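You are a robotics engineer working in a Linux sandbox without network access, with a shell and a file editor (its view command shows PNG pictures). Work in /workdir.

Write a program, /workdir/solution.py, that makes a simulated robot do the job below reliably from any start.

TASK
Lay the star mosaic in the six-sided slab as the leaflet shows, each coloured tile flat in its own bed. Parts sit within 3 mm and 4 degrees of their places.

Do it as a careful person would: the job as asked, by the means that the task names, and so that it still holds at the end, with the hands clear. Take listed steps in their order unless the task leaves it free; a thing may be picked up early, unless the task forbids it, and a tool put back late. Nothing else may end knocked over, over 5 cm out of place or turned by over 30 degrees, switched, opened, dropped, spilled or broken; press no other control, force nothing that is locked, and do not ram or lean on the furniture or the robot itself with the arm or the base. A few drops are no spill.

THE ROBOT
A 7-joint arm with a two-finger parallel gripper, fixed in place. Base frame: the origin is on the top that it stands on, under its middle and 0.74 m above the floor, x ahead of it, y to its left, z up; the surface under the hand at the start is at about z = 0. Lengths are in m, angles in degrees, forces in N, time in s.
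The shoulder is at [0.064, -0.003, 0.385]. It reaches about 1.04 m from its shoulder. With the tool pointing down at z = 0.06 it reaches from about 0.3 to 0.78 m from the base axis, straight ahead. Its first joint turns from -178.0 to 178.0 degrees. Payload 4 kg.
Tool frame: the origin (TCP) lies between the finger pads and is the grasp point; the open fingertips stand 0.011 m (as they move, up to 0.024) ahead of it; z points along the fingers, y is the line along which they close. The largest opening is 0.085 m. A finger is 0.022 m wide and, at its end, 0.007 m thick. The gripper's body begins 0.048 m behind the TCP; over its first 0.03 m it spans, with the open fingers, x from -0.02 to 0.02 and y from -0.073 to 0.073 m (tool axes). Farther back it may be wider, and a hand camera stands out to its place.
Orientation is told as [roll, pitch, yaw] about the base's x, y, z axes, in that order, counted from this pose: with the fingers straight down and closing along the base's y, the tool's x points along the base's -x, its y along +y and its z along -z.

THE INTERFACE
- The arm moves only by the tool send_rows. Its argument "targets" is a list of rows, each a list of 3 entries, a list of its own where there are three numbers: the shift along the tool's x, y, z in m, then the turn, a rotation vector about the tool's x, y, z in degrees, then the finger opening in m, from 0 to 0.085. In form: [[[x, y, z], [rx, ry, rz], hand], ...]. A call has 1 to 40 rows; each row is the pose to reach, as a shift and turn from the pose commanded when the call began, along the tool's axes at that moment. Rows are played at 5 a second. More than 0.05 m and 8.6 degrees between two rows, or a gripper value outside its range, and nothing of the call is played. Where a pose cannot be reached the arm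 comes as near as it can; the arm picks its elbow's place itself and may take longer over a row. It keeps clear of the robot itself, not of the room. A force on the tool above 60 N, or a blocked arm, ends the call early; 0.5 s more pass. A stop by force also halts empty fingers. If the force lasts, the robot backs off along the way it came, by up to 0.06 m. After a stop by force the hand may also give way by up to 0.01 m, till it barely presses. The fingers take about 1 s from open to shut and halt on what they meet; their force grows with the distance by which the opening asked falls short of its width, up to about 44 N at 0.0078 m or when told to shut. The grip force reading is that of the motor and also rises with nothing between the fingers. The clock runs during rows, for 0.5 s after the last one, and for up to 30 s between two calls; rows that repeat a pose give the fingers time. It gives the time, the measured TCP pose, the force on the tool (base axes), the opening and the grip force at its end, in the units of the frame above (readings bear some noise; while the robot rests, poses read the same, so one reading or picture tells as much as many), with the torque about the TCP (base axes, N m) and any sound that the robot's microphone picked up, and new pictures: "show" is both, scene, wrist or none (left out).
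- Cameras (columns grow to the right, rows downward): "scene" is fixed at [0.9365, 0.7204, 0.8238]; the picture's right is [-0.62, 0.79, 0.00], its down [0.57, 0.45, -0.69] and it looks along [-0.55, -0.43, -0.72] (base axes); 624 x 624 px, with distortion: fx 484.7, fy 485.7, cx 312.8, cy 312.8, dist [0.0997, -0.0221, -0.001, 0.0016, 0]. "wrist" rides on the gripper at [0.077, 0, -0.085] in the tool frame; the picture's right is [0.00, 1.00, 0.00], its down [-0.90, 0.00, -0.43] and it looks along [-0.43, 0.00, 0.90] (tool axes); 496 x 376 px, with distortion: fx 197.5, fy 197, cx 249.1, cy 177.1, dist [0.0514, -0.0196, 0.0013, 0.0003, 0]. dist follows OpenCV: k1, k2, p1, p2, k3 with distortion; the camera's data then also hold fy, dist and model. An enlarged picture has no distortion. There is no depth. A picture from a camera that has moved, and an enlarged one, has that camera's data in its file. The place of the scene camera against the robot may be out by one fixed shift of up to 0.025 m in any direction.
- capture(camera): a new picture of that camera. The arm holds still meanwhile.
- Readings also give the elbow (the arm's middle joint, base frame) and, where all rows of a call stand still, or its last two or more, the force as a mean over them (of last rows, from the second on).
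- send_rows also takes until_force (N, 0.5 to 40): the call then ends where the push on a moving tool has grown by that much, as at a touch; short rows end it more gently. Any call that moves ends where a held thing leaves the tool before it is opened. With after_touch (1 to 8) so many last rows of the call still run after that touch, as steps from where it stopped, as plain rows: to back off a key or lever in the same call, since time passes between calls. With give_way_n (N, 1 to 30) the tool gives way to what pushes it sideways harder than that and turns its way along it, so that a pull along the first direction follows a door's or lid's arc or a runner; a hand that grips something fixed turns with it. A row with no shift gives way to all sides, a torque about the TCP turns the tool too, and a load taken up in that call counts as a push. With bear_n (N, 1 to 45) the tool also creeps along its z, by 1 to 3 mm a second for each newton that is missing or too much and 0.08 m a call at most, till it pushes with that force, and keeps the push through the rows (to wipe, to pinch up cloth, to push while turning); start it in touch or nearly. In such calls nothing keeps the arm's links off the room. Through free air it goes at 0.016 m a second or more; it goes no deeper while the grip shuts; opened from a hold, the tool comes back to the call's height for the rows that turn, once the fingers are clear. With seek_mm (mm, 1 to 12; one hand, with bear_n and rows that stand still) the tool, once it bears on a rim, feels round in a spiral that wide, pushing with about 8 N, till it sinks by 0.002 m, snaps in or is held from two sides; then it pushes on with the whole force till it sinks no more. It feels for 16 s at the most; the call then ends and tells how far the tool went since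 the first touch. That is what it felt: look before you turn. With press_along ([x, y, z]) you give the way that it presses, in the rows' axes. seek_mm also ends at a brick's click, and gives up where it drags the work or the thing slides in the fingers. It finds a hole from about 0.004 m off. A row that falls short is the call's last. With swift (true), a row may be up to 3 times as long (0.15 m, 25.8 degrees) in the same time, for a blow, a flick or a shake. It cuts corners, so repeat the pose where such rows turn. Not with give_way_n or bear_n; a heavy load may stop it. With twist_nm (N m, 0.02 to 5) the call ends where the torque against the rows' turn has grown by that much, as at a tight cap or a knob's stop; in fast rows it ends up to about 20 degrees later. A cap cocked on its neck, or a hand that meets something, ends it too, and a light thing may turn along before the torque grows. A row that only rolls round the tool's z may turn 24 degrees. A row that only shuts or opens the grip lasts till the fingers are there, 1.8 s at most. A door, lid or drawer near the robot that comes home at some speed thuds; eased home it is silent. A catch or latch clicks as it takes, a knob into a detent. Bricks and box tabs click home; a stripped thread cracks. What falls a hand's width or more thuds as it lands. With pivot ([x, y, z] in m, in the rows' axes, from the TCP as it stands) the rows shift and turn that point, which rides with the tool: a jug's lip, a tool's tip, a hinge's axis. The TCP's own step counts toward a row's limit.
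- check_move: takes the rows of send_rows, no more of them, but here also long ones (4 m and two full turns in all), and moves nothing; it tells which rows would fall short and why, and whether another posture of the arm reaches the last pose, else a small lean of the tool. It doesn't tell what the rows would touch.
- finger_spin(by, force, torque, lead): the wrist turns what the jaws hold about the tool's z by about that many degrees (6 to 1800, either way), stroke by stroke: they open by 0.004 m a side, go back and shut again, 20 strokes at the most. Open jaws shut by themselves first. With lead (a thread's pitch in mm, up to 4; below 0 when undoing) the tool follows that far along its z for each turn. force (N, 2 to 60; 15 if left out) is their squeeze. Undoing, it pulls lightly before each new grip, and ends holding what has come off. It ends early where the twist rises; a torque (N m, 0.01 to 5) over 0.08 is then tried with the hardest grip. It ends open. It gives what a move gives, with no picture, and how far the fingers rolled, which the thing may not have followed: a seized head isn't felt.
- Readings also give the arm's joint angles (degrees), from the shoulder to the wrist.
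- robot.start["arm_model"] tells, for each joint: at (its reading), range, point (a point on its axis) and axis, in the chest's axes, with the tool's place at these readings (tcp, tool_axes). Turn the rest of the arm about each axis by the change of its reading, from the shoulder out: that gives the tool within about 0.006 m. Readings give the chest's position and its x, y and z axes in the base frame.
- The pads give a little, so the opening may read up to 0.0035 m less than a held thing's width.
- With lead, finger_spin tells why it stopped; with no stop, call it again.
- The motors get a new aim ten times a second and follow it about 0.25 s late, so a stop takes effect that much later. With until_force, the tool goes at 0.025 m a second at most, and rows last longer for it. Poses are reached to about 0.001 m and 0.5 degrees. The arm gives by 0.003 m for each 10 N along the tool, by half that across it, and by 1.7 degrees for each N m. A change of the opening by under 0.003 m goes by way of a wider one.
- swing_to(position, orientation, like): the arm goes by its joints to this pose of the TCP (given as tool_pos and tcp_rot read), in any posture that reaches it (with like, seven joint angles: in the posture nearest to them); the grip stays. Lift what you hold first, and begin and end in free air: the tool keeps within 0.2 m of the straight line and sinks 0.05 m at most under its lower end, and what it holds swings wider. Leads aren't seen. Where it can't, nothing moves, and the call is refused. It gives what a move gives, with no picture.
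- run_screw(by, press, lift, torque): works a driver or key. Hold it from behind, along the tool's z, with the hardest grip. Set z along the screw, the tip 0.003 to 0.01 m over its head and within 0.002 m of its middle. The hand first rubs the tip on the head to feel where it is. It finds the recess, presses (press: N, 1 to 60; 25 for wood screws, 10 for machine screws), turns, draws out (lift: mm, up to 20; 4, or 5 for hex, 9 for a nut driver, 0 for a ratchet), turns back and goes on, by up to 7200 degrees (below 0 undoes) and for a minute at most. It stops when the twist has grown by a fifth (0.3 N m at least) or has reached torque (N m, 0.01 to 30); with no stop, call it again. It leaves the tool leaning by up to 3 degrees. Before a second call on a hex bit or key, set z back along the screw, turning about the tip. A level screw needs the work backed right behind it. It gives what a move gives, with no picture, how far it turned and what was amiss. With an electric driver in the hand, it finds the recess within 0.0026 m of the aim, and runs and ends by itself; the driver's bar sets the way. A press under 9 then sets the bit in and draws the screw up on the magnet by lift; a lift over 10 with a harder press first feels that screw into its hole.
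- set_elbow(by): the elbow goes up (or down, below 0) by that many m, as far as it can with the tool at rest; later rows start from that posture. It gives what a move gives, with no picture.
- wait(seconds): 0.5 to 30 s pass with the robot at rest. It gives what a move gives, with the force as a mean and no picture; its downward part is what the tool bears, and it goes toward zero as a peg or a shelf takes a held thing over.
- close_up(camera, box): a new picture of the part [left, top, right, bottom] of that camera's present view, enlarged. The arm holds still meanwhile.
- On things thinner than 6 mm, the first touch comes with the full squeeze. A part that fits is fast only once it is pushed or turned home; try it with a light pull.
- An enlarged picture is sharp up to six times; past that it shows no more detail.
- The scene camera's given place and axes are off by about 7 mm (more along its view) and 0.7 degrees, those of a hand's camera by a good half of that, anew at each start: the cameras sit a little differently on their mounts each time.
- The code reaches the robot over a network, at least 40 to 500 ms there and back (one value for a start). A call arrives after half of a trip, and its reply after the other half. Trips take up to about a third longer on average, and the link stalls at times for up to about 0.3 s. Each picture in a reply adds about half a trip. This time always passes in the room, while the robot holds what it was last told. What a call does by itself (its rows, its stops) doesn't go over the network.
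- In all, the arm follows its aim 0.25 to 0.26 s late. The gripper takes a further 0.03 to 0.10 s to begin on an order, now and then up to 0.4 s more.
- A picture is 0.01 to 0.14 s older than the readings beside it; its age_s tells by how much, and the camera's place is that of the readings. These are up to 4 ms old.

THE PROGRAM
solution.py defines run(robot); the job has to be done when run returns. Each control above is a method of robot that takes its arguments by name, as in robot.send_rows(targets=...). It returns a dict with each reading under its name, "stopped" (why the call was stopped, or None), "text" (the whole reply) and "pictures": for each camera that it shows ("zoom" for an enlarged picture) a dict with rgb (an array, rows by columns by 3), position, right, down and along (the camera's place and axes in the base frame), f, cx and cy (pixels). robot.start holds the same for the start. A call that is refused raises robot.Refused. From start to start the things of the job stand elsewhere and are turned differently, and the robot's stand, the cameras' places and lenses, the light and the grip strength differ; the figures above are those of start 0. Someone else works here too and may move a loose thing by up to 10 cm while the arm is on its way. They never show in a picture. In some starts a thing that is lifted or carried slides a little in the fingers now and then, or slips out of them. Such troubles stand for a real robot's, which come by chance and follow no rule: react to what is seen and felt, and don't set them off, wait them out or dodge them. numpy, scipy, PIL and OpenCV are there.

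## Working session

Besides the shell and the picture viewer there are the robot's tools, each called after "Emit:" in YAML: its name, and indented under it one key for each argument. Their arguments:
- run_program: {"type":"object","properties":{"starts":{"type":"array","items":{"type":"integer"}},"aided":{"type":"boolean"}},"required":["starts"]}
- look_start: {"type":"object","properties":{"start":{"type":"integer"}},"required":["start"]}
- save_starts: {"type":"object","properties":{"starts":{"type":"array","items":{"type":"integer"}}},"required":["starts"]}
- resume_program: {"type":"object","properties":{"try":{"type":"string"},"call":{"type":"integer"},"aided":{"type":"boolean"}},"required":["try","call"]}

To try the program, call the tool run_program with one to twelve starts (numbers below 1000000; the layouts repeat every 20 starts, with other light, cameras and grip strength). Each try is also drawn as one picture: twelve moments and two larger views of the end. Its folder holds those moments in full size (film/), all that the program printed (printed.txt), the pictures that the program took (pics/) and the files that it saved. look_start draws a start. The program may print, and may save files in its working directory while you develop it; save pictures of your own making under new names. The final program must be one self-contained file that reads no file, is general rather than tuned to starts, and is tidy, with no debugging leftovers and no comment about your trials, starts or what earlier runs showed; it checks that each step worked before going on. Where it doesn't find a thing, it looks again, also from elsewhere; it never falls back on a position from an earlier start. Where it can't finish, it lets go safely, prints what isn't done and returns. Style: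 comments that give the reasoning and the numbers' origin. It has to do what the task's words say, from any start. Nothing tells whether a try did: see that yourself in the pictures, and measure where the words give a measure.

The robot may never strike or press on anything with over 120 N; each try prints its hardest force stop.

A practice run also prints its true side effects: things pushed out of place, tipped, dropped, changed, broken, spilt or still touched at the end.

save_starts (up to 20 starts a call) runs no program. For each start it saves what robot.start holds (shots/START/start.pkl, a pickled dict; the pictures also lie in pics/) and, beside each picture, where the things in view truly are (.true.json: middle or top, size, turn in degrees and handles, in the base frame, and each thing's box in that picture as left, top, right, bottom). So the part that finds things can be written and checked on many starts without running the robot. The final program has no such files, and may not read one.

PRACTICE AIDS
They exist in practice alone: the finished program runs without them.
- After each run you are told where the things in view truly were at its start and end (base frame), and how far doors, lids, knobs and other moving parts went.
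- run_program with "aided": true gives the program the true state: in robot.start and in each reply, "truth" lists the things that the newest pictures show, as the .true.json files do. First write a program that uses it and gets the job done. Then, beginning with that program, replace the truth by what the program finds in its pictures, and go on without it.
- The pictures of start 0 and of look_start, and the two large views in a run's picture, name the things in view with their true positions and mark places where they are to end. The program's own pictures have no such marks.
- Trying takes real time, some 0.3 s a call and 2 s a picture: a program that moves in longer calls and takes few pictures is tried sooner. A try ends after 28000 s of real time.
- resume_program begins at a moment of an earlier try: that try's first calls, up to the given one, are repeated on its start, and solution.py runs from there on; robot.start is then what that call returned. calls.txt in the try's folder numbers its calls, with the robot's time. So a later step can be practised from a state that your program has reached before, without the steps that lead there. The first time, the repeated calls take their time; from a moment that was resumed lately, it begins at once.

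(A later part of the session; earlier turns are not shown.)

View /workdir/view/a.png

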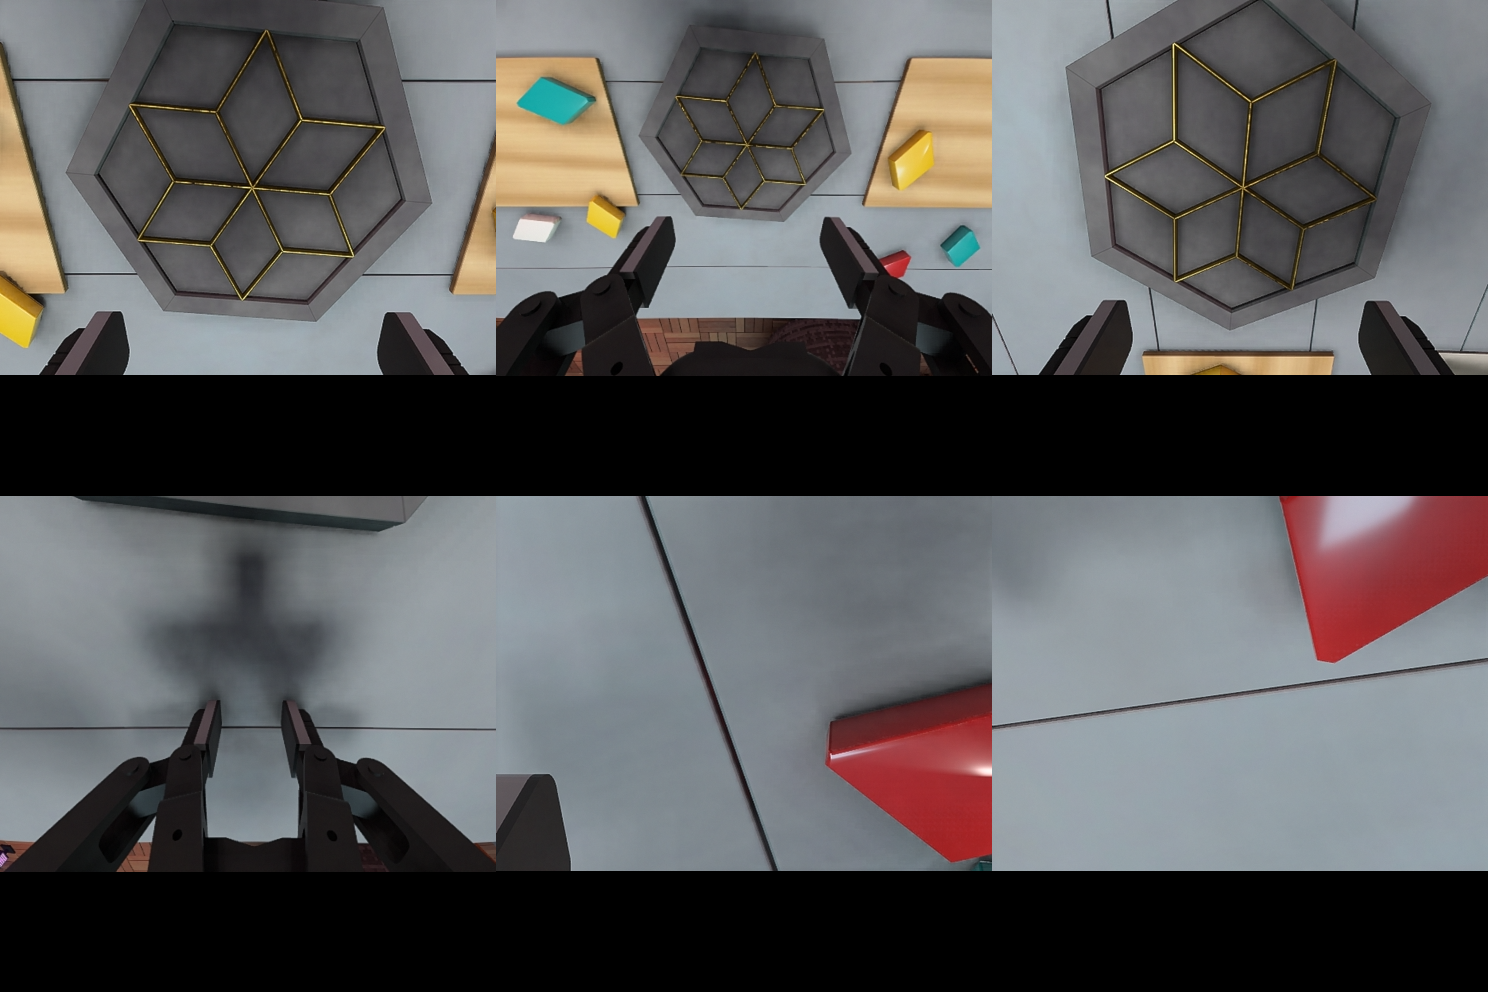

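```bash
cd /workdir && python3 -c "
import pickle,numpy as np
for i in range(20):
    s=pickle.load(open(f'shots/{i}/start.pkl','rb')); p=s['tool_pos']
    print(i,s['joint angles'],round(np.degrees(np.arctan2(p[1],p[0]-0.06)),1),s['chest position'],s['chest axes'][0])
"
cat > dev/lib1.py <<'EOF'
import numpy as np, pickle, time
from scipy.spatial.transform import Rotation as Rot
R0=np.diag([-1.,1.,-1.])
AX=np.array([0.06,0.0])
def rpy2R(r): return Rot.from_euler('xyz',r,degrees=True).as_matrix()@R0
def rot(v): return Rot.from_rotvec(v,degrees=True).as_matrix()
def Rz(a): return rot([0,0,a])
def azim(p): return np.degrees(np.arctan2(p[1]-AX[1],p[0]-AX[0]))
def tool(yaw,pitch=0): return Rz(yaw)@rot([0,pitch,0])@R0
def outward(p,rel,lean):
    return Rz(azim(p))@rot([0,-lean,0])@Rz(rel)@R0
def coords(p,R):
    az=azim(p); M=Rz(-az)@R@R0; z=M[:,2]; ax=np.array([-z[1],z[0],0]); n=np.linalg.norm(ax)
    lean=ax/max(n,1e-9)*np.degrees(np.arctan2(n,z[2])); M=rot(-lean)@M
    return np.array([az,np.hypot(*(p[:2]-AX)),p[2],np.degrees(np.arctan2(M[1,0],M[0,0]))%360-360,lean[0],lean[1]])
def pose(c):
    return np.array([*(AX+c[1]*Rz(c[0])[:2,0]),c[2]]), Rz(c[0])@rot([c[4],c[5],0])@Rz(c[3])@R0
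class Arm:
    def __init__(s,robot):
        s.r=robot; s.log=[]; s.take(robot.start); s.hand=0.085; s.cp,s.cR=s.p.copy(),s.R.copy(); s.verbose=True
    def take(s,r):
        s.last=r; s.p=np.array(r['tool_pos']); s.R=rpy2R(r['tcp_rot']); s.q=r['joint angles']
    def T(s,poses): return [[list(map(float,s.cR.T@(p-s.cp))),list(map(float,Rot.from_matrix(s.cR.T@R).as_rotvec(degrees=True))),s.hand] for p,R in poses]
    def rows(s,poses,hand=None,**kw):
        if hand is not None: s.hand=hand
        r=s.r.send_rows(targets=s.T(poses),**kw); s.take(r)
        s.cp,s.cR=poses[-1]
        s.short=np.linalg.norm(s.p-s.cp)>0.005 or Rot.from_matrix(s.R@s.cR.T).magnitude()>0.03
        if r['stopped'] or s.short: s.cp,s.cR=s.p.copy(),s.R.copy()
        return r
    def path(s,p,R,step=0.04,astep=8):
        a=coords(s.cp,s.cR); b=coords(p,R); want=s.q[6]-180
        a[3]+=360*round((want-a[3])/360)
        n=1
        while True:
            P=[pose(a+(b-a)*k/n) for k in range(n+1)]
            if all(np.linalg.norm(u[0]-v[0])<=step*1.001 and np.degrees(Rot.from_matrix(u[1]@v[1].T).magnitude())<=astep for u,v in zip(P[:2],P[1:3])) and np.linalg.norm(P[-1][0]-P[-2][0])<=step*1.001: return P[1:]
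            n+=1
    def go(s,p,R=None,hand=None,step=0.04,astep=8,hold=0,**kw):
        p=np.array(p,float); R=s.cR if R is None else R
        P=s.path(p,R,step,astep)+[(p,R)]*hold
        for i in range(0,len(P),40):
            r=s.rows(P[i:i+40],hand,**kw)
            if r['stopped'] or s.short: break
        e=Rot.from_matrix(s.R@R.T).as_rotvec(degrees=True)
        if s.verbose: print('go',p.round(4),'err',((s.p-p)*1000).round(1),e.round(1),'t',r['time'],'F',r['force'],'op',r['opening'],r['grip_force'],'q',np.round(s.q).astype(int),(r['stopped'] or '')[:30])
        return r
    def zoom(s,pt,half,tag=''):
        C=s.p+s.R@np.array([0.077,0,-0.085]); A=s.R@np.array([[0,1,0],[-0.9033,0,-0.4291],[-0.4291,0,0.9033]]).T
        q=A.T@(np.array(pt)-C); u=197.5*q[0]/q[2]+249.1; v=197*q[1]/q[2]+177.1; h=197.5*half/q[2]
        box=[max(0,int(u-h)),max(0,int(v-h)),min(496,int(u+h)),min(376,int(v+h))]
        r=s.r.close_up(camera='wrist',box=box); s.log.append(dict(tag=tag,p=s.p.copy(),R=s.R.copy(),pic=r['pictures']['zoom'],box=box,truth=r.get('truth'),op=s.last['opening']))
        return r
    def cap(s,cam='wrist',tag=''):
        r=s.r.capture(camera=cam); s.log.append(dict(tag=tag,p=s.p.copy(),R=s.R.copy(),pic=r['pictures'][cam],truth=r.get('truth'),op=s.last['opening'])); return r
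    def save(s): pickle.dump(s.log,open('log.pkl','wb'))
EOF
cat dev/lib1.py > solution.py; cat >> solution.py <<'EOF'
def run(robot):
    a=Arm(robot)
    c=np.array([0.352,0.094,0.015])
    a.go([0.4,0.2,0.34],tool(-90))
    for yaw,lean,h in [(-60,0,0.13),(-180,0,0.13),(-290,0,0.13),(-180,20,0.10),(-90,20,0.10),(-180,0,0.06)]:
        R=tool(yaw,lean)
        cam=R@np.array([0.077,0,-0.085]); d=R@np.array([-0.4291*0.7,0,0.9033]) 
        p=c-d*(h+0.1)/-d[2]-cam
        a.go(p,R,hold=1)
        r=a.zoom(c,0.125,'slab')
    a.zoom(c,0.02,'mid')
    a.zoom(c+[0.0,0.085,0],0.03,'rim')
    a.zoom(c+[-0.085,0.0,0],0.03,'rim')
    # settling test
    p=np.array([0.36,0.1,0.07]); R=tool(-180)
    a.go(p,R)
    for k in range(3):
        a.go(a.cp+(p-a.p),R@a.R.T@a.cR); print('   left',((a.p-p)*1000).round(1))
    for k in range(6): a.go(a.cp+[0.0004,0,0])
    for k in range(3): a.go(a.cp+[0,0,-0.001])
    a.go([0.55,0.094,0.04],tool(-180),hand=0.085)
    for op in (0.085,0.07):
        a.go([0.55,0.094,0.024],hand=op,hold=4)
        a.go([0.55,0.094,0.0],step=0.001,until_force=3); print('TOUCH',a.p)
    t=np.array([0.508,0.404,0.007])
    a.go([0.55,0.1,0.1],hand=0.085)
    a.go([0.508,0.404,0.1])
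    r=a.cap()
    tt=min([x for x in r['truth'] if x['name']=='teal tile'],key=lambda x:np.linalg.norm(np.array(x['centre'])-t)); t=np.array(tt['centre']); y=tt['yaw']; print(tt)
    for yaw,lean,h in [(y-180,0,0.035),(y-90,0,0.035),(y-90,25.4,0.06),(y-90,-30,0.05),(y-180,-30,0.05),(y-210,0,0.035)]:
        R=tool(yaw,lean); 
        a.go(t+[0,0,h]+R@np.array([0.0,0,-0.02]),R,hold=1)
        a.zoom(t,0.036,'tile')
    a.go([t[0],t[1],0.06],tool(y-210),hand=0.0,hold=4)
    a.go([t[0],t[1],0.045]); a.go([t[0],t[1],0.03],step=0.001,until_force=3); print('TOUCH tile top',a.p)
    a.go([t[0],t[1],0.06]); a.go([t[0],t[1],0.06],hand=0.052,hold=4)
    a.go([t[0],t[1],0.014+0.0226-0.0045],hold=1); a.zoom(t,0.036,'pregrasp')
    a.go(a.cp,hand=0.0); a.zoom(t,0.036,'grasp')
    a.go([t[0],t[1],0.08]); a.zoom(a.p+[0,0,-0.025],0.036,'held')
    a.go([t[0],t[1],0.014+0.0226]); a.go(a.cp,hand=0.044,hold=2); a.zoom(t,0.036,'dropped')
    a.go([t[0],t[1],0.1])
    # reach
    a.go([0.45,0.0,0.1],tool(-180))
    for az in (0,-55):
      for r_ in (0.08,0.11,0.14,0.18,0.22,0.26):
        for lean in (0,-10,-20,-30,-40,-50):
            p=np.array([*(AX+r_*Rz(az)[:2,0]),0.025]); R=outward(p,-180,lean)
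            P=[(a.cp,a.cR),(p,R)]
            r=robot.check_move(targets=a.T(P)); print('CHK',az,r_,lean,r['text'][:260].replace('\n',' '))
    a.save()
EOF
```

```text
0 [50.9, 28.9, 3.9, 79.7, -2.0, 71.4, 133.1] 48.6 [0.0002, -0.0, 0.3848] [1.0, -0.0002, 0.0]
1 [13.5, 29.9, -26.4, 80.7, 13.4, 72.6, 139.1] 29.9 [0.0001, -0.0, 0.385] [1.0, -0.0002, 0.0]
2 [51.7, 21.8, -6.7, 101.8, 3.0, 56.6, 120.3] 56.9 [-0.0001, 0.0, 0.385] [1.0, 0.0, 0.0]
3 [-19.5, 21.4, -43.7, 97.5, 15.8, 67.5, 151.7] 12.5 [-0.0001, 0.0001, 0.3848] [1.0, -0.0002, 0.0]
4 [-28.3, 50.2, -60.0, 87.1, 45.3, 69.4, 140.8] 3.6 [-0.0, -0.0002, 0.3848] [1.0, 0.0, 0.0]
5 [19.1, 32.9, -21.8, 85.1, 12.9, 64.4, 136.7] 32.7 [0.0, 0.0001, 0.3847] [1.0, -0.0002, 0.0]
6 [12.2, 27.6, -28.6, 84.8, 13.6, 71.0, 137.5] 30.7 [0.0, 0.0002, 0.385] [1.0, -0.0002, 0.0]
7 [4.6, 30.6, -31.9, 96.6, 18.5, 58.0, 137.1] 26.1 [0.0, 0.0, 0.3847] [1.0, -0.0002, 0.0]
8 [76.9, 22.7, -5.8, 91.9, 2.4, 65.6, 96.8] 81.1 [-0.0001, -0.0001, 0.3847] [1.0, -0.0002, 0.0]
9 [1.7, 35.1, -37.7, 82.6, 22.0, 69.8, 137.9] 24.1 [0.0002, 0.0001, 0.385] [1.0, -0.0002, 0.0]
10 [77.3, 22.1, -5.9, 90.5, 2.4, 67.5, 96.3] 81.6 [-0.0001, 0.0001, 0.385] [1.0, -0.0002, 0.0]
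11 [15.1, 29.9, -26.4, 80.5, 13.4, 72.6, 137.6] 31.3 [-0.0003, -0.0001, 0.3849] [1.0, -0.0002, 0.0]
12 [44.7, 35.0, -4.6, 88.9, 3.2, 56.2, 129.8] 47.7 [-0.0001, 0.0, 0.3848] [1.0, -0.0002, 0.0]
13 [-22.2, 44.9, -57.5, 84.7, 38.8, 71.7, 140.0] 9.0 [-0.0001, -0.0001, 0.3849] [1.0, -0.0002, 0.0]
14 [77.5, 29.3, -2.7, 91.9, 1.6, 58.8, 99.3] 79.5 [0.0001, -0.0002, 0.3848] [1.0, -0.0002, 0.0]
15 [43.3, 24.4, -7.9, 89.1, 3.5, 66.8, 128.2] 48.8 [-0.0001, 0.0, 0.3848] [1.0, 0.0, 0.0]
16 [56.4, 37.1, -6.5, 83.7, 4.6, 59.4, 116.1] 60.4 [-0.0001, -0.0001, 0.3848] [1.0, -0.0002, 0.0]
17 [-29.4, 42.5, -65.1, 87.0, 39.2, 75.8, 140.2] 6.6 [0.0, -0.0001, 0.3848] [1.0, 0.0, 0.0]
18 [-38.8, 42.5, -71.7, 87.0, 40.6, 80.0, 144.5] 0.1 [-0.0001, 0.0002, 0.3848] [1.0, -0.0002, 0.0]
19 [-27.5, 44.8, -59.7, 89.2, 40.4, 69.7, 140.5] 5.9 [0.0001, 0.0001, 0.3847] [1.0, 0.0002, 0.0]
```

Emit:
run_program:
  starts: [8]
  aided: true

```text
start 8: the program ran to its end; ended at 94 s after 137 calls; force stops 0; side effects: none; picture: runs/004_start8/film.png
truly, at the start (base frame, m): six-sided slab middle [0.352, 0.094, 0.009], turned 85.0 degrees; yellow tile middle [0.303, -0.429, 0.007], turned -176.0 degrees; red tile middle [0.553, 0.318, 0.007], turned 153.0 degrees; yellow tile middle [0.372, 0.28, 0.015], turned -5.0 degrees; red tile middle [0.193, -0.144, 0.007], turned 111.0 degrees; yellow tile middle [0.454, -0.092, 0.013], turned -179.0 degrees; red tile middle [0.369, 0.606, 0.007], turned 94.0 degrees; blue tile middle [0.11, -0.21, 0.007], turned -96.0 degrees; teal tile middle [0.508, 0.404, 0.007], turned 10.0 degrees; white tile middle [0.475, -0.195, 0.007], turned 111.0 degrees; blue tile middle [0.292, 0.481, 0.015], turned -12.0 degrees; teal tile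 middle [0.309, -0.095, 0.015], turned -86.0 degrees; white tile middle [0.422, 0.493, 0.015], turned -146.0 degrees; mosaic leaflet middle [0.119, 0.462, 0.133], turned 88.0 degrees; second tile board middle [0.355, 0.395, 0.004], turned 90.0 degrees
truly, at the end (base frame, m): six-sided slab middle [0.352, 0.094, 0.009], turned 85.0 degrees; yellow tile middle [0.303, -0.429, 0.007], turned -176.0 degrees; red tile middle [0.553, 0.318, 0.007], turned 153.0 degrees; yellow tile middle [0.372, 0.28, 0.015], turned -5.0 degrees; red tile middle [0.193, -0.144, 0.007], turned 111.0 degrees; yellow tile middle [0.454, -0.092, 0.013], turned -179.0 degrees; red tile middle [0.369, 0.606, 0.007], turned 94.0 degrees; blue tile middle [0.11, -0.21, 0.007], turned -96.0 degrees; teal tile middle [0.51, 0.404, 0.007], turned 10.0 degrees; white tile middle [0.475, -0.195, 0.007], turned 111.0 degrees; blue tile middle [0.292, 0.481, 0.015], turned -12.0 degrees; white tile middle [0.422, 0.493, 0.015], turned -146.0 degrees; first tile board middle [0.355, -0.195, 0.004], turned 90.0 degrees; second tile board middle [0.355, 0.395, 0.004], turned 90.0 degrees
HK -55 0.11 -40 would fall short: row 2 (row 2: the arm would meet the robot's body; short by 0.037 m and 7.0 degrees; no clear posture reaches the last pose from here; it does with the tool turned by [8.0, 26.0, 14.0] degrees about the base axes)
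CHK -55 0.11 -50 would fall short: row 2 (row 2: the arm would meet the robot's body; short by 0.011 m and 2.0 degrees; no clear posture reaches the last pose from here; it does with the tool turned by [-6.0, 8.0, 11.0] degrees about the base axes)
CHK -55 0.14 0 would fall short: row 2 (row 2: joint 4 at its end (1 is at the shoulder); short by 0.162 m and 27.0 degrees; no clear posture reaches the last pose from here; it does with the tool turned by [5.0, 30.0, 0.0] degrees about the base axes)
CHK -55 0.14 -10 would fall short: row 2 (row 2: joint 4 at its end (1 is at the shoulder); short by 0.118 m and 19.0 degrees; no clear posture reaches the last pose from here; it does with the tool turned by [3.0, 15.0, 2.0] degrees about the base axes)
CHK -55 0.14 -20 would fall short: row 2 (row 2: the arm would meet the robot's body; short by 0.006 m and 1.0 degrees; no clear posture reaches the last pose from here; it does with the tool turned by [-8.0, 12.0, 5.0] degrees about the base axes)
CHK -55 0.14 -30 every row is in reach
CHK -55 0.14 -40 every row is in reach
CHK -55 0.14 -50 every row is in reach
CHK -55 0.18 0 would fall short: row 2 (row 2: joint 4 at its end (1 is at the shoulder); short by 0.135 m and 23.0 degrees; no clear posture reaches the last pose from here; it does with the tool turned by [3.0, 15.0, 0.0] degrees about the base axes)
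CHK -55 0.18 -10 every row is in reach
CHK -55 0.18 -20 every row is in reach
CHK -55 0.18 -30 every row is in reach
CHK -55 0.18 -40 every row is in reach
CHK -55 0.18 -50 every row is in reach
CHK -55 0.22 0 would fall short: row 2 (row 2: joint 4 at its end (1 is at the shoulder); short by 0.077 m and 13.0 degrees; no clear posture reaches the last pose from here; it does with the tool turned by [9.0, -12.0, 0.0] degrees about the base axes)
CHK -55 0.22 -10 every row is in reach
CHK -55 0.22 -20 every row is in reach
CHK -55 0.22 -30 every row is in reach
CHK -55 0.22 -40 every row is in reach
CHK -55 0.22 -50 every row is in reach
CHK -55 0.26 0 every row is in reach
CHK -55 0.26 -10 every row is in reach
CHK -55 0.26 -20 every row is in reach
CHK -55 0.26 -30 every row is in reach
CHK -55 0.26 -40 every row is in reach
CHK -55 0.26 -50 every row is in reach
```

```bash
cd /workdir && grep -v CHK runs/004_start8/printed.txt | cut -c1-150; grep "CHK 0" runs/004_start8/printed.txt | sed 's/would fall short: row 2 (row 2://; s/no clear.*//' | cut -c1-90 | grep -v "every row"; cat > dev/sheet.py <<'EOF'
import pickle,cv2,numpy as np,sys
def sheet(ims,out,cols=3,w=496,h=376):
    I=[]
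    for a in ims:
        s=min(w/a.shape[1],h/a.shape[0]); a=cv2.resize(a,None,fx=s,fy=s,interpolation=cv2.INTER_AREA) if abs(s-1)>0.01 else a
        o=np.zeros((h,w,3),np.uint8); o[:min(h,a.shape[0]),:min(w,a.shape[1])]=a[:h,:w,::-1]; I.append(o)
    while len(I)%cols: I.append(np.zeros((h,w,3),np.uint8))
    cv2.imwrite(out,np.vstack([np.hstack(I[i:i+cols]) for i in range(0,len(I),cols)]))
if __name__=='__main__':
    L=pickle.load(open(sys.argv[1],'rb'))
    sheet([L[int(i)]['pic']['rgb'] for i in sys.argv[2:]],'view/a.png')
EOF
python3 dev/sheet.py runs/004_start8/log.pkl 6 7 8 10 11 13 14 16 18
```

```text
go [0.4  0.2  0.34] err [-1.3 -1.1  0.7] [ 0.3  0.2 -0.2] t 3.4 F [0.0, 0.5, 0.6] op 0.0853 0.1 q [ 46  16  21 102  -6  64  66] 
go [0.3523 0.0936 0.16  ] err [-1.1 -0.4  0.6] [0.  0.  0.1] t 5.3 F [-0.6, -0.3, 0.0] op 0.0853 0.0 q [ 25  26  10 132 -11  23 114] 
go [0.3515 0.094  0.16  ] err [-0.8 -0.3  0.4] [ 0.1  0.1 -0.1] t 9.5 F [-0.2, -1.0, 0.5] op 0.0853 0.0 q [ 50  32  44 133 -45  32  30] 
go [0.3522 0.0945 0.16  ] err [-0.1 -0.2 -0.2] [-0.1 -0.2  0. ] t 13.3 F [0.3, -0.6, 0.8] op 0.0853 0.0 q [ 65  45  71 133 -62  50 -61] 
go [0.3031 0.094  0.1088] err [25.7  1.1 27.7] [ 14.5   9.9 -56.9] t 16.9 F [0.5, -0.4, 0.2] op 0.0853 0.1 q [  35   29   16  145 -106    4   25] 
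go [0.352  0.0451 0.1088] err [-0.7  0.4  0.4] [ 0.2 -0.1 -0. ] t 21.7 F [0.3, -0.1, 0.1] op 0.0853 0.0 q [-27  41 -20 135 -36  12 136] 
go [0.3282 0.094  0.09  ] err [-0.1 -0.7 -0.2] [ 0.1 -0.3 -0.3] t 25.1 F [0.1, -0.6, 0.7] op 0.0853 0.1 q [ 31  39  16 138 -72  11  53] 
go [0.36 0.1  0.07] err [-0.6 -3.  -0.4] [ 0.1 -0.  -0.1] t 26.6 F [0.4, 0.6, -0.6] op 0.0853 0.1 q [ 32  44  20 133 -71  15  53] 
go [0.3606 0.103  0.0704] err [-0.3 -1.9  0.7] [ 0.2 -0.1 -0.2] t 27.5 F [-0.9, -0.1, 0.5] op 0.0853 0.1 q [ 34  44  21 132 -70  16  51] 
   left [0.3 1.1 1.1]
go [0.3603 0.1019 0.0693] err [-0.3 -0.8  0.3] [-0.1 -0.2 -0.2] t 28.4 F [-0.1, 0.2, 0.1] op 0.0853 0.0 q [ 34  44  21 132 -70  16  50] 
   left [ 0.   1.1 -0.4]
go [0.3603 0.1008 0.0697] err [-0.4 -0.9 -0.3] [-0.  -0.2 -0.2] t 29.2 F [0.1, 0.4, -0.1] op 0.0853 0.1 q [ 33  44  20 132 -71  15  52] 
   left [-0.1 -0.1 -0.6]
go [0.3607 0.1008 0.0697] err [-0.6 -1.  -0.3] [-0.  -0.2 -0.2] t 30.0 F [-0.1, -1.0, 0.4] op 0.0853 0.0 q [ 33  44  20 132 -71  15  52] 
go [0.3611 0.1008 0.0697] err [ 0.1 -1.2 -0.1] [-0.  -0.3 -0.3] t 30.8 F [-0.1, 0.5, 0.3] op 0.0853 0.1 q [ 33  44  21 132 -70  15  52] 
go [0.3615 0.1008 0.0697] err [-0.7 -1.2 -0.2] [-0.  -0.2 -0.2] t 31.6 F [0.5, -0.1, 0.4] op 0.0853 0.1 q [ 33  44  21 132 -70  15  52] 
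go [0.3619 0.1008 0.0697] err [-0.6 -0.  -0.4] [-0.  -0.3 -0.2] t 32.5 F [-0.4, -0.9, -0.3] op 0.0853 0.1 q [ 34  44  21 132 -70  15  51] 
go [0.3623 0.1008 0.0697] err [-0.1 -0.   0.7] [-0.  -0.3 -0.2] t 33.3 F [0.4, -0.3, -0.2] op 0.0853 0.2 q [ 34  44  21 132 -70  16  51] 
go [0.3627 0.1008 0.0697] err [ 0.4 -0.1  0.6] [-0.  -0.2 -0.2] t 34.1 F [-0.4, -0.5, 0.2] op 0.0853 0.0 q [ 34  44  22 132 -69  16  50] 
go [0.3627 0.1008 0.0687] err [-0.9 -0.1  0.3] [-0.  -0.2 -0.3] t 34.9 F [-0.3, -0.3, 0.0] op 0.0853 0.0 q [ 34  45  21 132 -70  16  51] 
go [0.3627 0.1008 0.0677] err [-0.7 -0.   0.3] [-0.  -0.2 -0.2] t 35.7 F [0.4, -0.3, -0.2] op 0.0853 0.0 q [ 33  45  20 132 -70  15  52] 
go [0.3627 0.1008 0.0667] err [ 0.4 -0.1  0.3] [-0.  -0.2 -0.2] t 36.5 F [0.0, -0.8, 0.2] op 0.0853 0.1 q [ 33  45  20 132 -71  15  52] 
go [0.55  0.094 0.04 ] err [ 2.3  0.6 -0.9] [ 0.   0.2 -0. ] t 38.1 F [-0.4, -0.1, -0.1] op 0.0853 0.0 q [ 33  61  36  96 -51  42  30] 
go [0.55  0.094 0.024] err [ 1.9 -0.1 -0.9] [ 0.1  0.  -0. ] t 39.7 F [-0.4, -0.5, -0.2] op 0.0853 0.1 q [ 32  62  35  96 -52  40  31] 
go [0.55  0.094 0.   ] err [ 0.1 -0.4 10.8] [ 0.1  0.  -0. ] t 43.6 F [0.0, 0.3, -0.8] op 0.0853 0.5 q [ 31  63  34  96 -53  38  32] stopped in row 16
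TOUCH [0.5501 0.0936 0.0108]
go [0.55  0.094 0.024] err [0.4 0.  0.1] [0. 0. 0.] t 45.2 F [0.0, -0.1, 0.0] op 0.0705 0.1 q [ 32  62  34  96 -52  39  31] 
go [0.55  0.094 0.   ] err [-0.2  0.7 16.2] [-0.1  0.  -0. ] t 47.9 F [0.0, 0.3, 0.9] op 0.0705 0.1 q [ 31  63  34  96 -52  38  31] stopped in row 10:
TOUCH [0.5498 0.0947 0.0162]
go [0.55 0.1  0.1 ] err [-1.3 -0.3  0.6] [ 0.1 -0.2  0. ] t 49.1 F [0.4, 0.2, -0.4] op 0.0853 0.1 q [ 35  54  39  97 -45  46  25] 
go [0.508 0.404 0.1  ] err [ 1.1 -0.6 -1.8] [-0.2 -0.1 -0.1] t 51.5 F [0.7, -0.6, -0.5] op 0.0853 0.1 q [ 62  64  43  71 -45  61 -14] 
{'name': 'teal tile', 'centre': [0.508, 0.404, 0.007], 'size': [0.07, 0.044, 0.014], 'yaw': 10.0, 'tilt': 0, 'foot_top_z': [0.0, 0.014]}
go [0.508 0.404 0.062] err [ 0.6 -0.1 -1.1] [-0.1  0.1 -0.1] t 52.9 F [-0.2, -0.6, -0.6] op 0.0853 0.0 q [ 60  67  39  71 -44  57  -5] 
go [0.508 0.404 0.062] err [ 0.8 -0.1 -0.9] [-0.1 -0.2 -0.1] t 56.3 F [0.2, -0.8, -0.1] op 0.0853 0.1 q [ 52  63  20  71 -24  50  73] 
go [0.5095 0.3956 0.0851] err [ 0.5 -0.7 -0.8] [ 0.  -0.2  0.2] t 58.1 F [0.0, -0.4, 0.3] op 0.0853 0.1 q [ 26  57  -5  86 -38  34 102] 
go [0.5063 0.4138 0.0743] err [0.2 0.2 0.6] [ 0.1 -0.1 -0.2] t 60.4 F [-0.4, -0.3, 0.4] op 0.0853 0.0 q [61 81 32 34 -9 88 52] 
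go [0.5178 0.4057 0.0743] err [-3.4 -0.6 -0.6] [ 2.6 -3.9 13. ] t 64.5 F [-0.2, 0.5, 0.2] op 0.0853 0.0 q [ 38  91  32   2 -40 111 -15] 
go [0.508 0.404 0.062] err [-0.5 -0.6  0.7] [ 0.2 -0.1 -0.2] t 67.2 F [-1.4, -0.1, 0.9] op 0.0853 0.0 q [ 61  67  42  72 -47  57 -33] 
go [0.508 0.404 0.06 ] err [-0.5 -0.3  0.2] [ 0.2 -0.1 -0.1] t 68.9 F [0.4, 0.6, 1.0] op 0.0001 23.2 q [ 61  67  41  72 -47  57 -33] 
go [0.508 0.404 0.045] err [ 0.4 -0.9  1.1] [ 0.2 -0.1 -0.2] t 69.7 F [0.4, -0.3, 0.3] op 0.0001 23.6 q [ 61  69  41  72 -47  56 -33] 
go [0.508 0.404 0.03 ] err [-0.9 -0.1  7.9] [ 0.2 -0.1 -0.1] t 72.4 F [0.0, 0.1, 0.9] op 0.0001 23.3 q [ 61  69  40  72 -47  55 -33] stopped in row 10
TOUCH tile top [0.5071 0.4039 0.0379]
go [0.508 0.404 0.06 ] err [ 0.3  0.3 -1. ] [0. 0. 0.] t 73.3 F [0.2, -0.2, 0.1] op 0.0001 23.2 q [ 61  67  41  72 -46  57 -33] 
go [0.508 0.404 0.06 ] err [ 0.3  0.4 -0.9] [ 0.  0. -0.] t 75.7 F [1.0, 0.1, 0.2] op 0.0525 0.0 q [ 61  67  41  72 -46  57 -33] 
go [0.508  0.404  0.0321] err [-0.3  0.9  0.2] [ 0.  0. -0.] t 76.7 F [0.0, -0.4, 0.6] op 0.0525 0.1 q [ 60  70  39  71 -47  55 -33] 
go [0.508  0.404  0.0321] err [-0.3  0.9  0.6] [ 0.  0. -0.] t 78.6 F [0.4, 0.0, 0.2] op 0.0385 27.8 q [ 60  70  40  71 -47  55 -33] 
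go [0.508 0.404 0.08 ] err [-0.1  0.2  0. ] [-0.1  0.  -0. ] t 79.8 F [0.2, -0.1, -1.5] op 0.0385 28.1 q [ 61  65  41  72 -44  58 -34] 
go [0.508  0.404  0.0366] err [1.5 0.9 1.3] [ 0.1 -0.  -0.1] t 81.1 F [-0.3, 0.3, -0.4] op 0.0385 28.2 q [ 61  69  40  71 -47  55 -33] 
go [0.508  0.404  0.0366] err [0.8 1.3 1. ] [ 0.1 -0.  -0.1] t 82.5 F [-0.1, -0.2, -0.9] op 0.0444 0.1 q [ 61  69  40  71 -47  55 -33] 
go [0.508 0.404 0.1  ] err [0.9 0.7 2.6] [ 0.1 -0.  -0.1] t 83.8 F [-0.5, 0.2, 0.3] op 0.0444 0.0 q [ 61  63  42  72 -43  60 -35] 
go [0.45 0.   0.1 ] err [0.3 0.6 0.4] [0.1 0.1 0.1] t 87.0 F [0.2, 0.3, -1.0] op 0.0444 0.0 q [ 20  44  30 118 -44  29  42] 
CHK 0 0.08 0  joint 4 at its end (1 is at the shoulder); short by 0.159 m and 0.0 degrees;
CHK 0 0.08 -10  joint 4 at its end (1 is at the shoulder); short by 0.124 m and 4.0 degree
CHK 0 0.08 -20  joint 4 at its end (1 is at the shoulder); short by 0.076 m and 5.0 degree
CHK 0 0.11 0  joint 4 at its end (1 is at the shoulder); short by 0.132 m and 0.0 degrees;
CHK 0 0.11 -10  joint 4 at its end (1 is at the shoulder); short by 0.094 m and 3.0 degree
CHK 0 0.11 -20  joint 4 at its end (1 is at the shoulder); short by 0.02 m and 1.0 degrees
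CHK 0 0.14 0  joint 4 at its end (1 is at the shoulder); short by 0.097 m and 0.0 degrees;
CHK 0 0.14 -10  joint 4 at its end (1 is at the shoulder); short by 0.053 m and 2.0 degree
CHK 0 0.18 0  joint 4 at its end (1 is at the shoulder); short by 0.056 m and 0.0 degrees;
CHK 0 0.22 0  joint 4 at its end (1 is at the shoulder); short by 0.011 m and 0.0 degrees;
```

View /workdir/view/a.png

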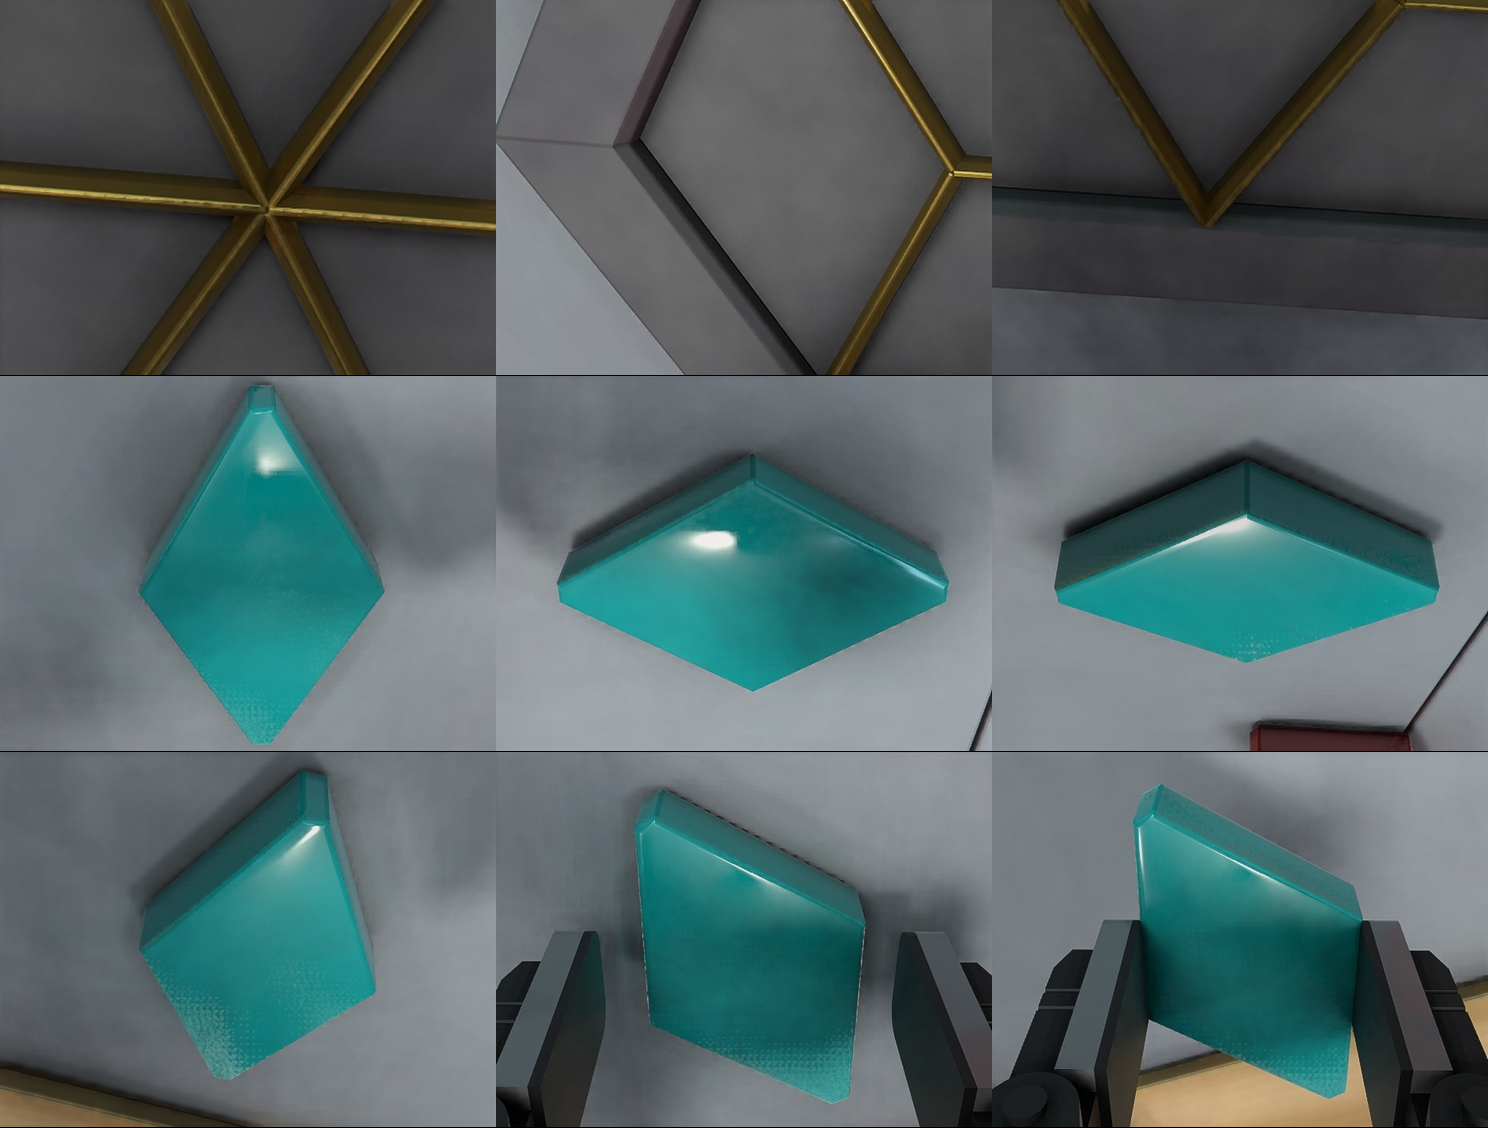

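```bash
cd /workdir && cat > dev/truth.py <<'EOF'
import json,pickle,numpy as np
def truth(i):
    T={}
    for c in ('scene','wrist'):
        for t in json.load(open(f'/workdir/shots/{i}/pics/000_{c}.true.json'))['things']:
            T[(t['name'],tuple(t['centre']))]=t
    return list(T.values())
def start(i): return pickle.load(open(f'/workdir/shots/{i}/start.pkl','rb'))
EOF
python3 -c "
import sys; sys.path.insert(0,'dev')
from truth import *
for i in range(20):
    T=truth(i); tl=[t for t in T if t['name'].endswith('tile')]
    s=[t for t in T if 'slab' in t['name']][0]
    r=lambda t:np.hypot(t['centre'][0]-0.06,t['centre'][1])
    print(i,'slab r %.3f'%r(s),'near',[(t['centre'][:2],int(t['yaw'])) for t in tl if r(t)<0.2],'far',['%.2f'%r(t) for t in tl if r(t)>0.72],'toslab %.3f'%min(np.hypot(*(np.array(t['centre'])-s['centre'])[:2]) for t in tl))
"
cat dev/lib1.py > solution.py; cat >> solution.py <<'EOF'
def szoom(a,pt,half):
    c=a.r.start['pictures']['scene']; q=np.array([c['right'],c['down'],c['along']])@(np.array(pt)-c['position'])
    u=c['f']*q[0]/q[2]+c['cx']; v=c['f']*q[1]/q[2]+c['cy']; h=c['f']*half/q[2]
    r=a.r.close_up(camera='scene',box=[max(0,int(u-h)),max(0,int(v-h)),min(624,int(u+h)),min(624,int(v+h))])
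    a.log.append(dict(p=a.p,R=a.R,pic=r['pictures']['zoom']))
def run(robot):
    a=Arm(robot)
    a.go([0.45,0.1,0.3],tool(-90))
    for yaw in (-46,-136,-226):
        a.go([0.55,0.0,0.12],tool(yaw),hand=0.05); szoom(a,[0.55,0,0.26],0.19)
    a.go([0.4,0.3,0.3],tool(-180))
    szoom(a,[0.0,0.0,0.1],0.25)
    a.save()
EOF
```

```text
0 slab r 0.340 near [([0.169, 0.002], 116), ([0.147, -0.125], -120)] far [] toslab 0.194
1 slab r 0.324 near [([0.186, -0.061], -77)] far ['0.74'] toslab 0.212
2 slab r 0.340 near [([0.147, 0.024], -88)] far [] toslab 0.171
3 slab r 0.413 near [([0.204, -0.021], -8), ([0.136, -0.164], -161), ([0.18, 0.097], 160)] far ['0.73'] toslab 0.173
4 slab r 0.327 near [([0.145, 0.091], 160)] far [] toslab 0.177
5 slab r 0.377 near [] far [] toslab 0.180
6 slab r 0.372 near [([0.153, -0.059], -100)] far ['0.72', '0.85', '0.73'] toslab 0.202
7 slab r 0.329 near [([0.158, -0.072], -24)] far ['0.72'] toslab 0.181
8 slab r 0.307 near [([0.193, -0.144], 111)] far [] toslab 0.187
9 slab r 0.344 near [] far ['0.78', '0.86'] toslab 0.165
10 slab r 0.396 near [([0.159, -0.004], 100)] far ['0.73'] toslab 0.188
11 slab r 0.340 near [([0.17, 0.02], 25)] far ['0.81', '0.72'] toslab 0.197
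12 slab r 0.322 near [([0.207, -0.044], 161)] far ['0.81'] toslab 0.189
13 slab r 0.340 near [] far ['0.76'] toslab 0.188
14 slab r 0.317 near [([0.198, -0.058], 132)] far ['0.78'] toslab 0.200
15 slab r 0.335 near [([0.207, 0.017], -126)] far ['0.73'] toslab 0.189
16 slab r 0.407 near [([0.226, 0.007], -11)] far ['0.80'] toslab 0.175
17 slab r 0.295 near [([0.074, -0.181], -28)] far ['0.73', '0.74'] toslab 0.218
18 slab r 0.480 near [([0.2, 0.017], -169), ([0.229, -0.099], -70)] far ['0.72', '0.77'] toslab 0.191
19 slab r 0.266 near [] far ['0.73'] toslab 0.174
```

Emit:
run_program:
  starts: [5]

```text
start 5: the program ran to its end; ended at 15 s after 9 calls; force stops 0; side effects: none; picture: runs/005_start5/film.png
truly, at the start (base frame, m): six-sided slab middle [0.42, 0.111, 0.009], turned -169.0 degrees; yellow tile middle [0.454, -0.287, 0.015], turned 14.0 degrees; red tile middle [0.538, 0.532, 0.007], turned -91.0 degrees; yellow tile middle [0.294, 0.364, 0.015], turned 119.0 degrees; red tile middle [0.296, -0.159, 0.015], turned 176.0 degrees; yellow tile middle [0.371, -0.4, 0.007], turned 122.0 degrees; red tile middle [0.401, 0.495, 0.015], turned -86.0 degrees; blue tile middle [0.348, -0.283, 0.015], turned 26.0 degrees; teal tile middle [0.419, 0.291, 0.015], turned -135.0 degrees; white tile middle [0.358, -0.065, 0.015], turned 38.0 degrees; blue tile middle [0.322, 0.517, 0.015], turned 16.0 degrees; teal tile middle [0.15, -0.196, 0.007], turned -130.0 degrees; white tile middle [0.425, 0.376, 0.015], turned -2.0 degrees; second tile board middle [0.355, 0.395, 0.004], turned 90.0 degrees
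truly, at the end (base frame, m): six-sided slab middle [0.42, 0.111, 0.009], turned -169.0 degrees; yellow tile middle [0.454, -0.287, 0.015], turned 14.0 degrees; red tile middle [0.538, 0.532, 0.007], turned -91.0 degrees; yellow tile middle [0.294, 0.364, 0.015], turned 119.0 degrees; red tile middle [0.296, -0.159, 0.015], turned 176.0 degrees; yellow tile middle [0.371, -0.4, 0.007], turned 122.0 degrees; red tile middle [0.401, 0.495, 0.015], turned -86.0 degrees; blue tile middle [0.348, -0.283, 0.015], turned 26.0 degrees; teal tile middle [0.419, 0.291, 0.015], turned -135.0 degrees; white tile middle [0.358, -0.065, 0.015], turned 38.0 degrees; blue tile middle [0.322, 0.517, 0.015], turned 16.0 degrees; teal tile middle [0.15, -0.196, 0.007], turned -130.0 degrees; white tile middle [0.425, 0.376, 0.015], turned -2.0 degrees; second tile board middle [0.355, 0.395, 0.004], turned 90.0 degrees; mosaic leaflet middle [0.105, 0.439, 0.133], turned 96.0 degrees
go [0.45 0.1  0.3 ] err [ 0.2  0.2 -0.2] [ 0.2 -0.1 -0.1] t 3.1 F [0.2, -0.3, 0.9] op 0.085 0.0 q [ 13  19  -1 104   0  56  75] 
go [0.55 0.   0.12] err [-0.7 -0.7 -1.5] [ 0.1 -0.1  0.1] t 5.1 F [1.0, -0.3, 0.1] op 0.0505 0.1 q [ -6  46  -9  97  11  37 125] 
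go [0.55 0.   0.12] err [-0.3  0.5  0.1] [-0.1 -0.3 -0.2] t 8.6 F [0.3, -0.8, -0.7] op 0.0505 0.1 q [  9  46  14  98 -16  38  58] 
go [0.55 0.   0.12] err [0.  0.1 0.2] [-0.  -0.3 -0.2] t 12.0 F [-0.3, -0.6, -0.5] op 0.0505 0.2 q [ 23  50  38  99 -41  46 -12] 
go [0.4 0.3 0.3] err [-3.7 -0.3 -1.2] [-0.1 -0.5  0.1] t 15.0 F [-1.8, 0.7, -0.5] op 0.0505 0.1 q [ 68  28  38  96 -18  62 -24]
```

```bash
cd /workdir && python3 -c "
import sys; sys.path.insert(0,'dev')
from sheet import *
L=pickle.load(open('runs/005_start5/log.pkl','rb'))
ims=[]
for k,l in enumerate(L):
    c=l['pic']; im=c['rgb'].copy(); im=(255*(im/255.)**0.7).astype(np.uint8)
    def pr(P):
        q=np.array([c['right'],c['down'],c['along']])@(np.array(P)-c['position']); return int(c['f']*q[0]/q[2]+c['cx']),int(c['f']*q[1]/q[2]+c['cy'])
    if k<3:
        for x in (-0.1,-0.05,0,0.05,0.1):
            for z in (0,-0.05,-0.1,-0.15,-0.2,-0.25):
                P=[x,0,z] if k!=1 and False else [x,0,z]
                if k==1: P=[0,x,z]
                cv2.circle(im,pr(l['p']+l['R']@P),2,(0,255,0),-1)
        cv2.circle(im,pr(l['p']+l['R']@[0.077,0,-0.085]),3,(255,0,0),-1)
    else:
        for x in (-0.1,0,0.1,0.15):
            for y in (-0.1,0,0.1): cv2.circle(im,pr([x,y,0]),2,(0,255,0),-1)
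    ims.append(im)
sheet(ims,'view/a.png',2,624,624)
"
```

```text
(no output)
```

View /workdir/view/a.png

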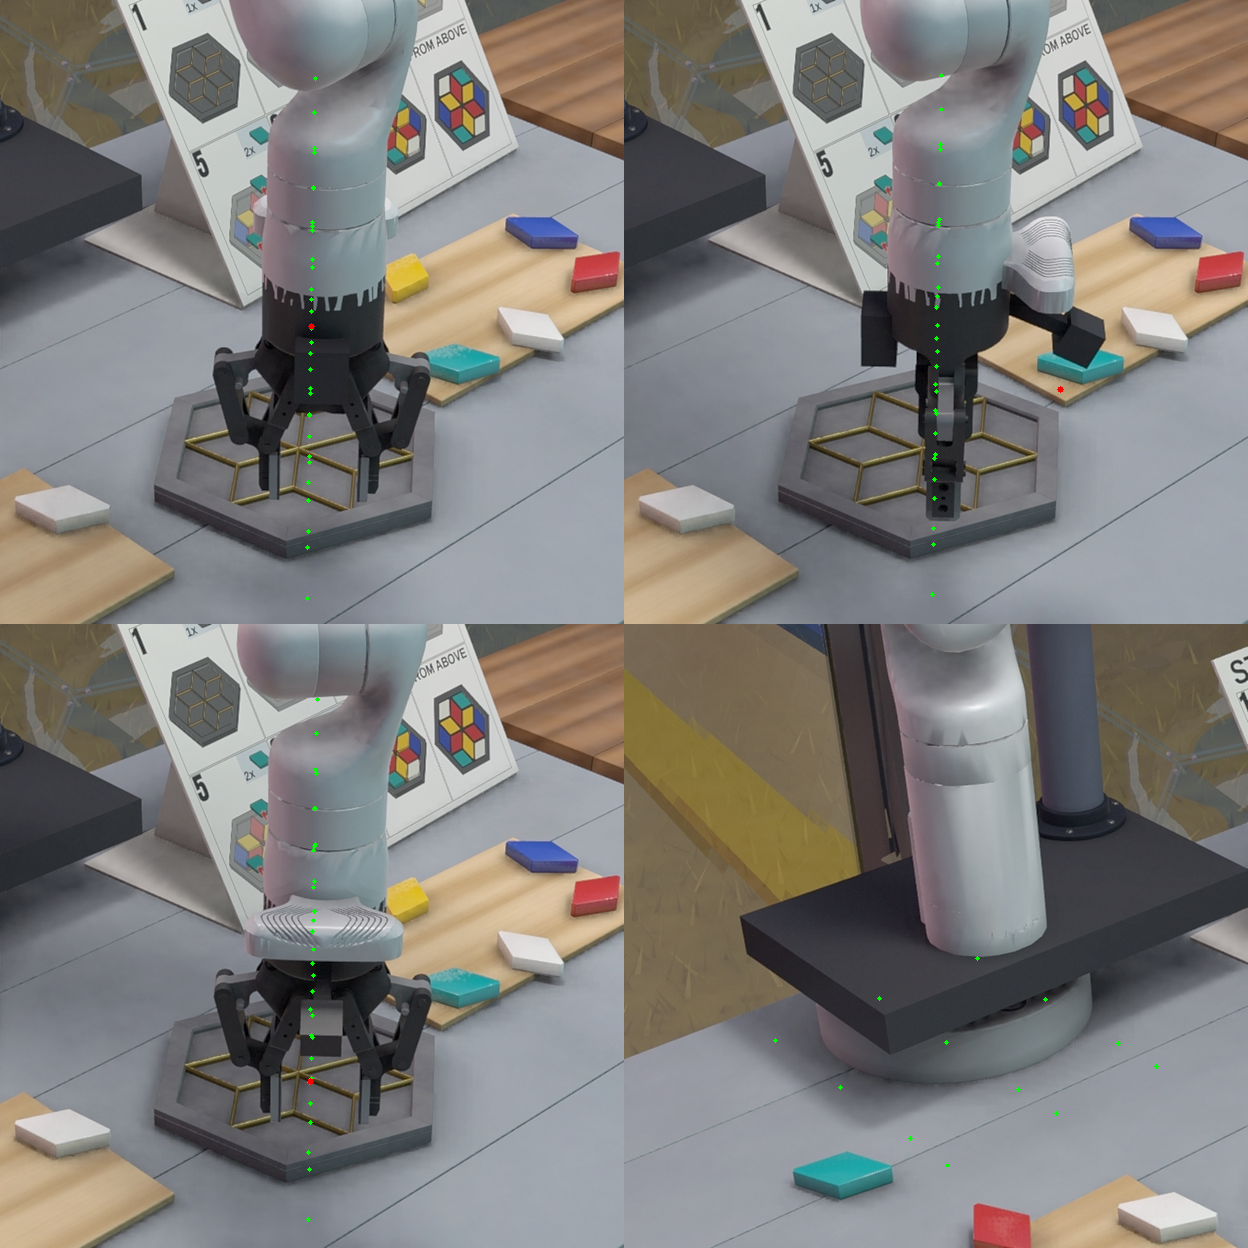

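```bash
cd /workdir && cat > dev/colstat.py <<'EOF'
import sys; sys.path.insert(0,'dev')
from truth import *
import cv2
S={}
for i in range(20):
    s=start(i)
    for cam in ('scene','wrist'):
        p=s['pictures'][cam]; im=p['rgb'].astype(float)
        T=json.load(open(f'shots/{i}/pics/000_{cam}.true.json'))['things']
        def patch(t,fx=0.5,fy=0.5):
            l,u,r,b=t['box']; x=int(l+(r-l)*fx); y=int(u+(b-u)*fy)
            if not(2<=x<im.shape[1]-2 and 2<=y<im.shape[0]-2): return None
            return np.median(im[y-2:y+3,x-2:x+3].reshape(-1,3),0)
        hsv=cv2.cvtColor(p['rgb'],cv2.COLOR_RGB2HSV)
        m=(hsv[...,1]<60)&(hsv[...,2]>90)&(hsv[...,2]<200)
        tab=np.median(im[m],0)
        S.setdefault((cam,'table'),[]).append(tab)
        for t in T:
            c=patch(t)
            if c is None or 'leaf' in t['name']: continue
            S.setdefault((cam,t['name'].split()[-1] if 'board' in t['name'] else t['name']),[]).append(c/tab)
for k,v in sorted(S.items()):
    v=np.array(v)
    if k[1]=='table': print(k,np.percentile(v,[0,50,100],axis=0).tolist(), np.percentile(v/v[:,1:2],[0,50,100],axis=0).round(2).tolist()); continue
    h=cv2.cvtColor(v[None].astype(np.float32),cv2.COLOR_RGB2HSV)[0]; h[:,0]=(h[:,0]+30)%360-30
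    print(k,len(v),'H',np.percentile(h[:,0],[2,10,50,90,98]).round(),'S',np.percentile(h[:,1],[2,10,50,90,98]).round(2),'V',np.percentile(h[:,2],[2,10,50,90,98]).round(2))
EOF
python3 dev/colstat.py
```

```text
Traceback (most recent call last):
  File "/workdir/dev/colstat.py", line 19, in <module>
    c=patch(t)
  File "/workdir/dev/colstat.py", line 11, in patch
    l,u,r,b=t['box']; x=int(l+(r-l)*fx); y=int(u+(b-u)*fy)
            ~^^^^^^^
KeyError: 'box'
```

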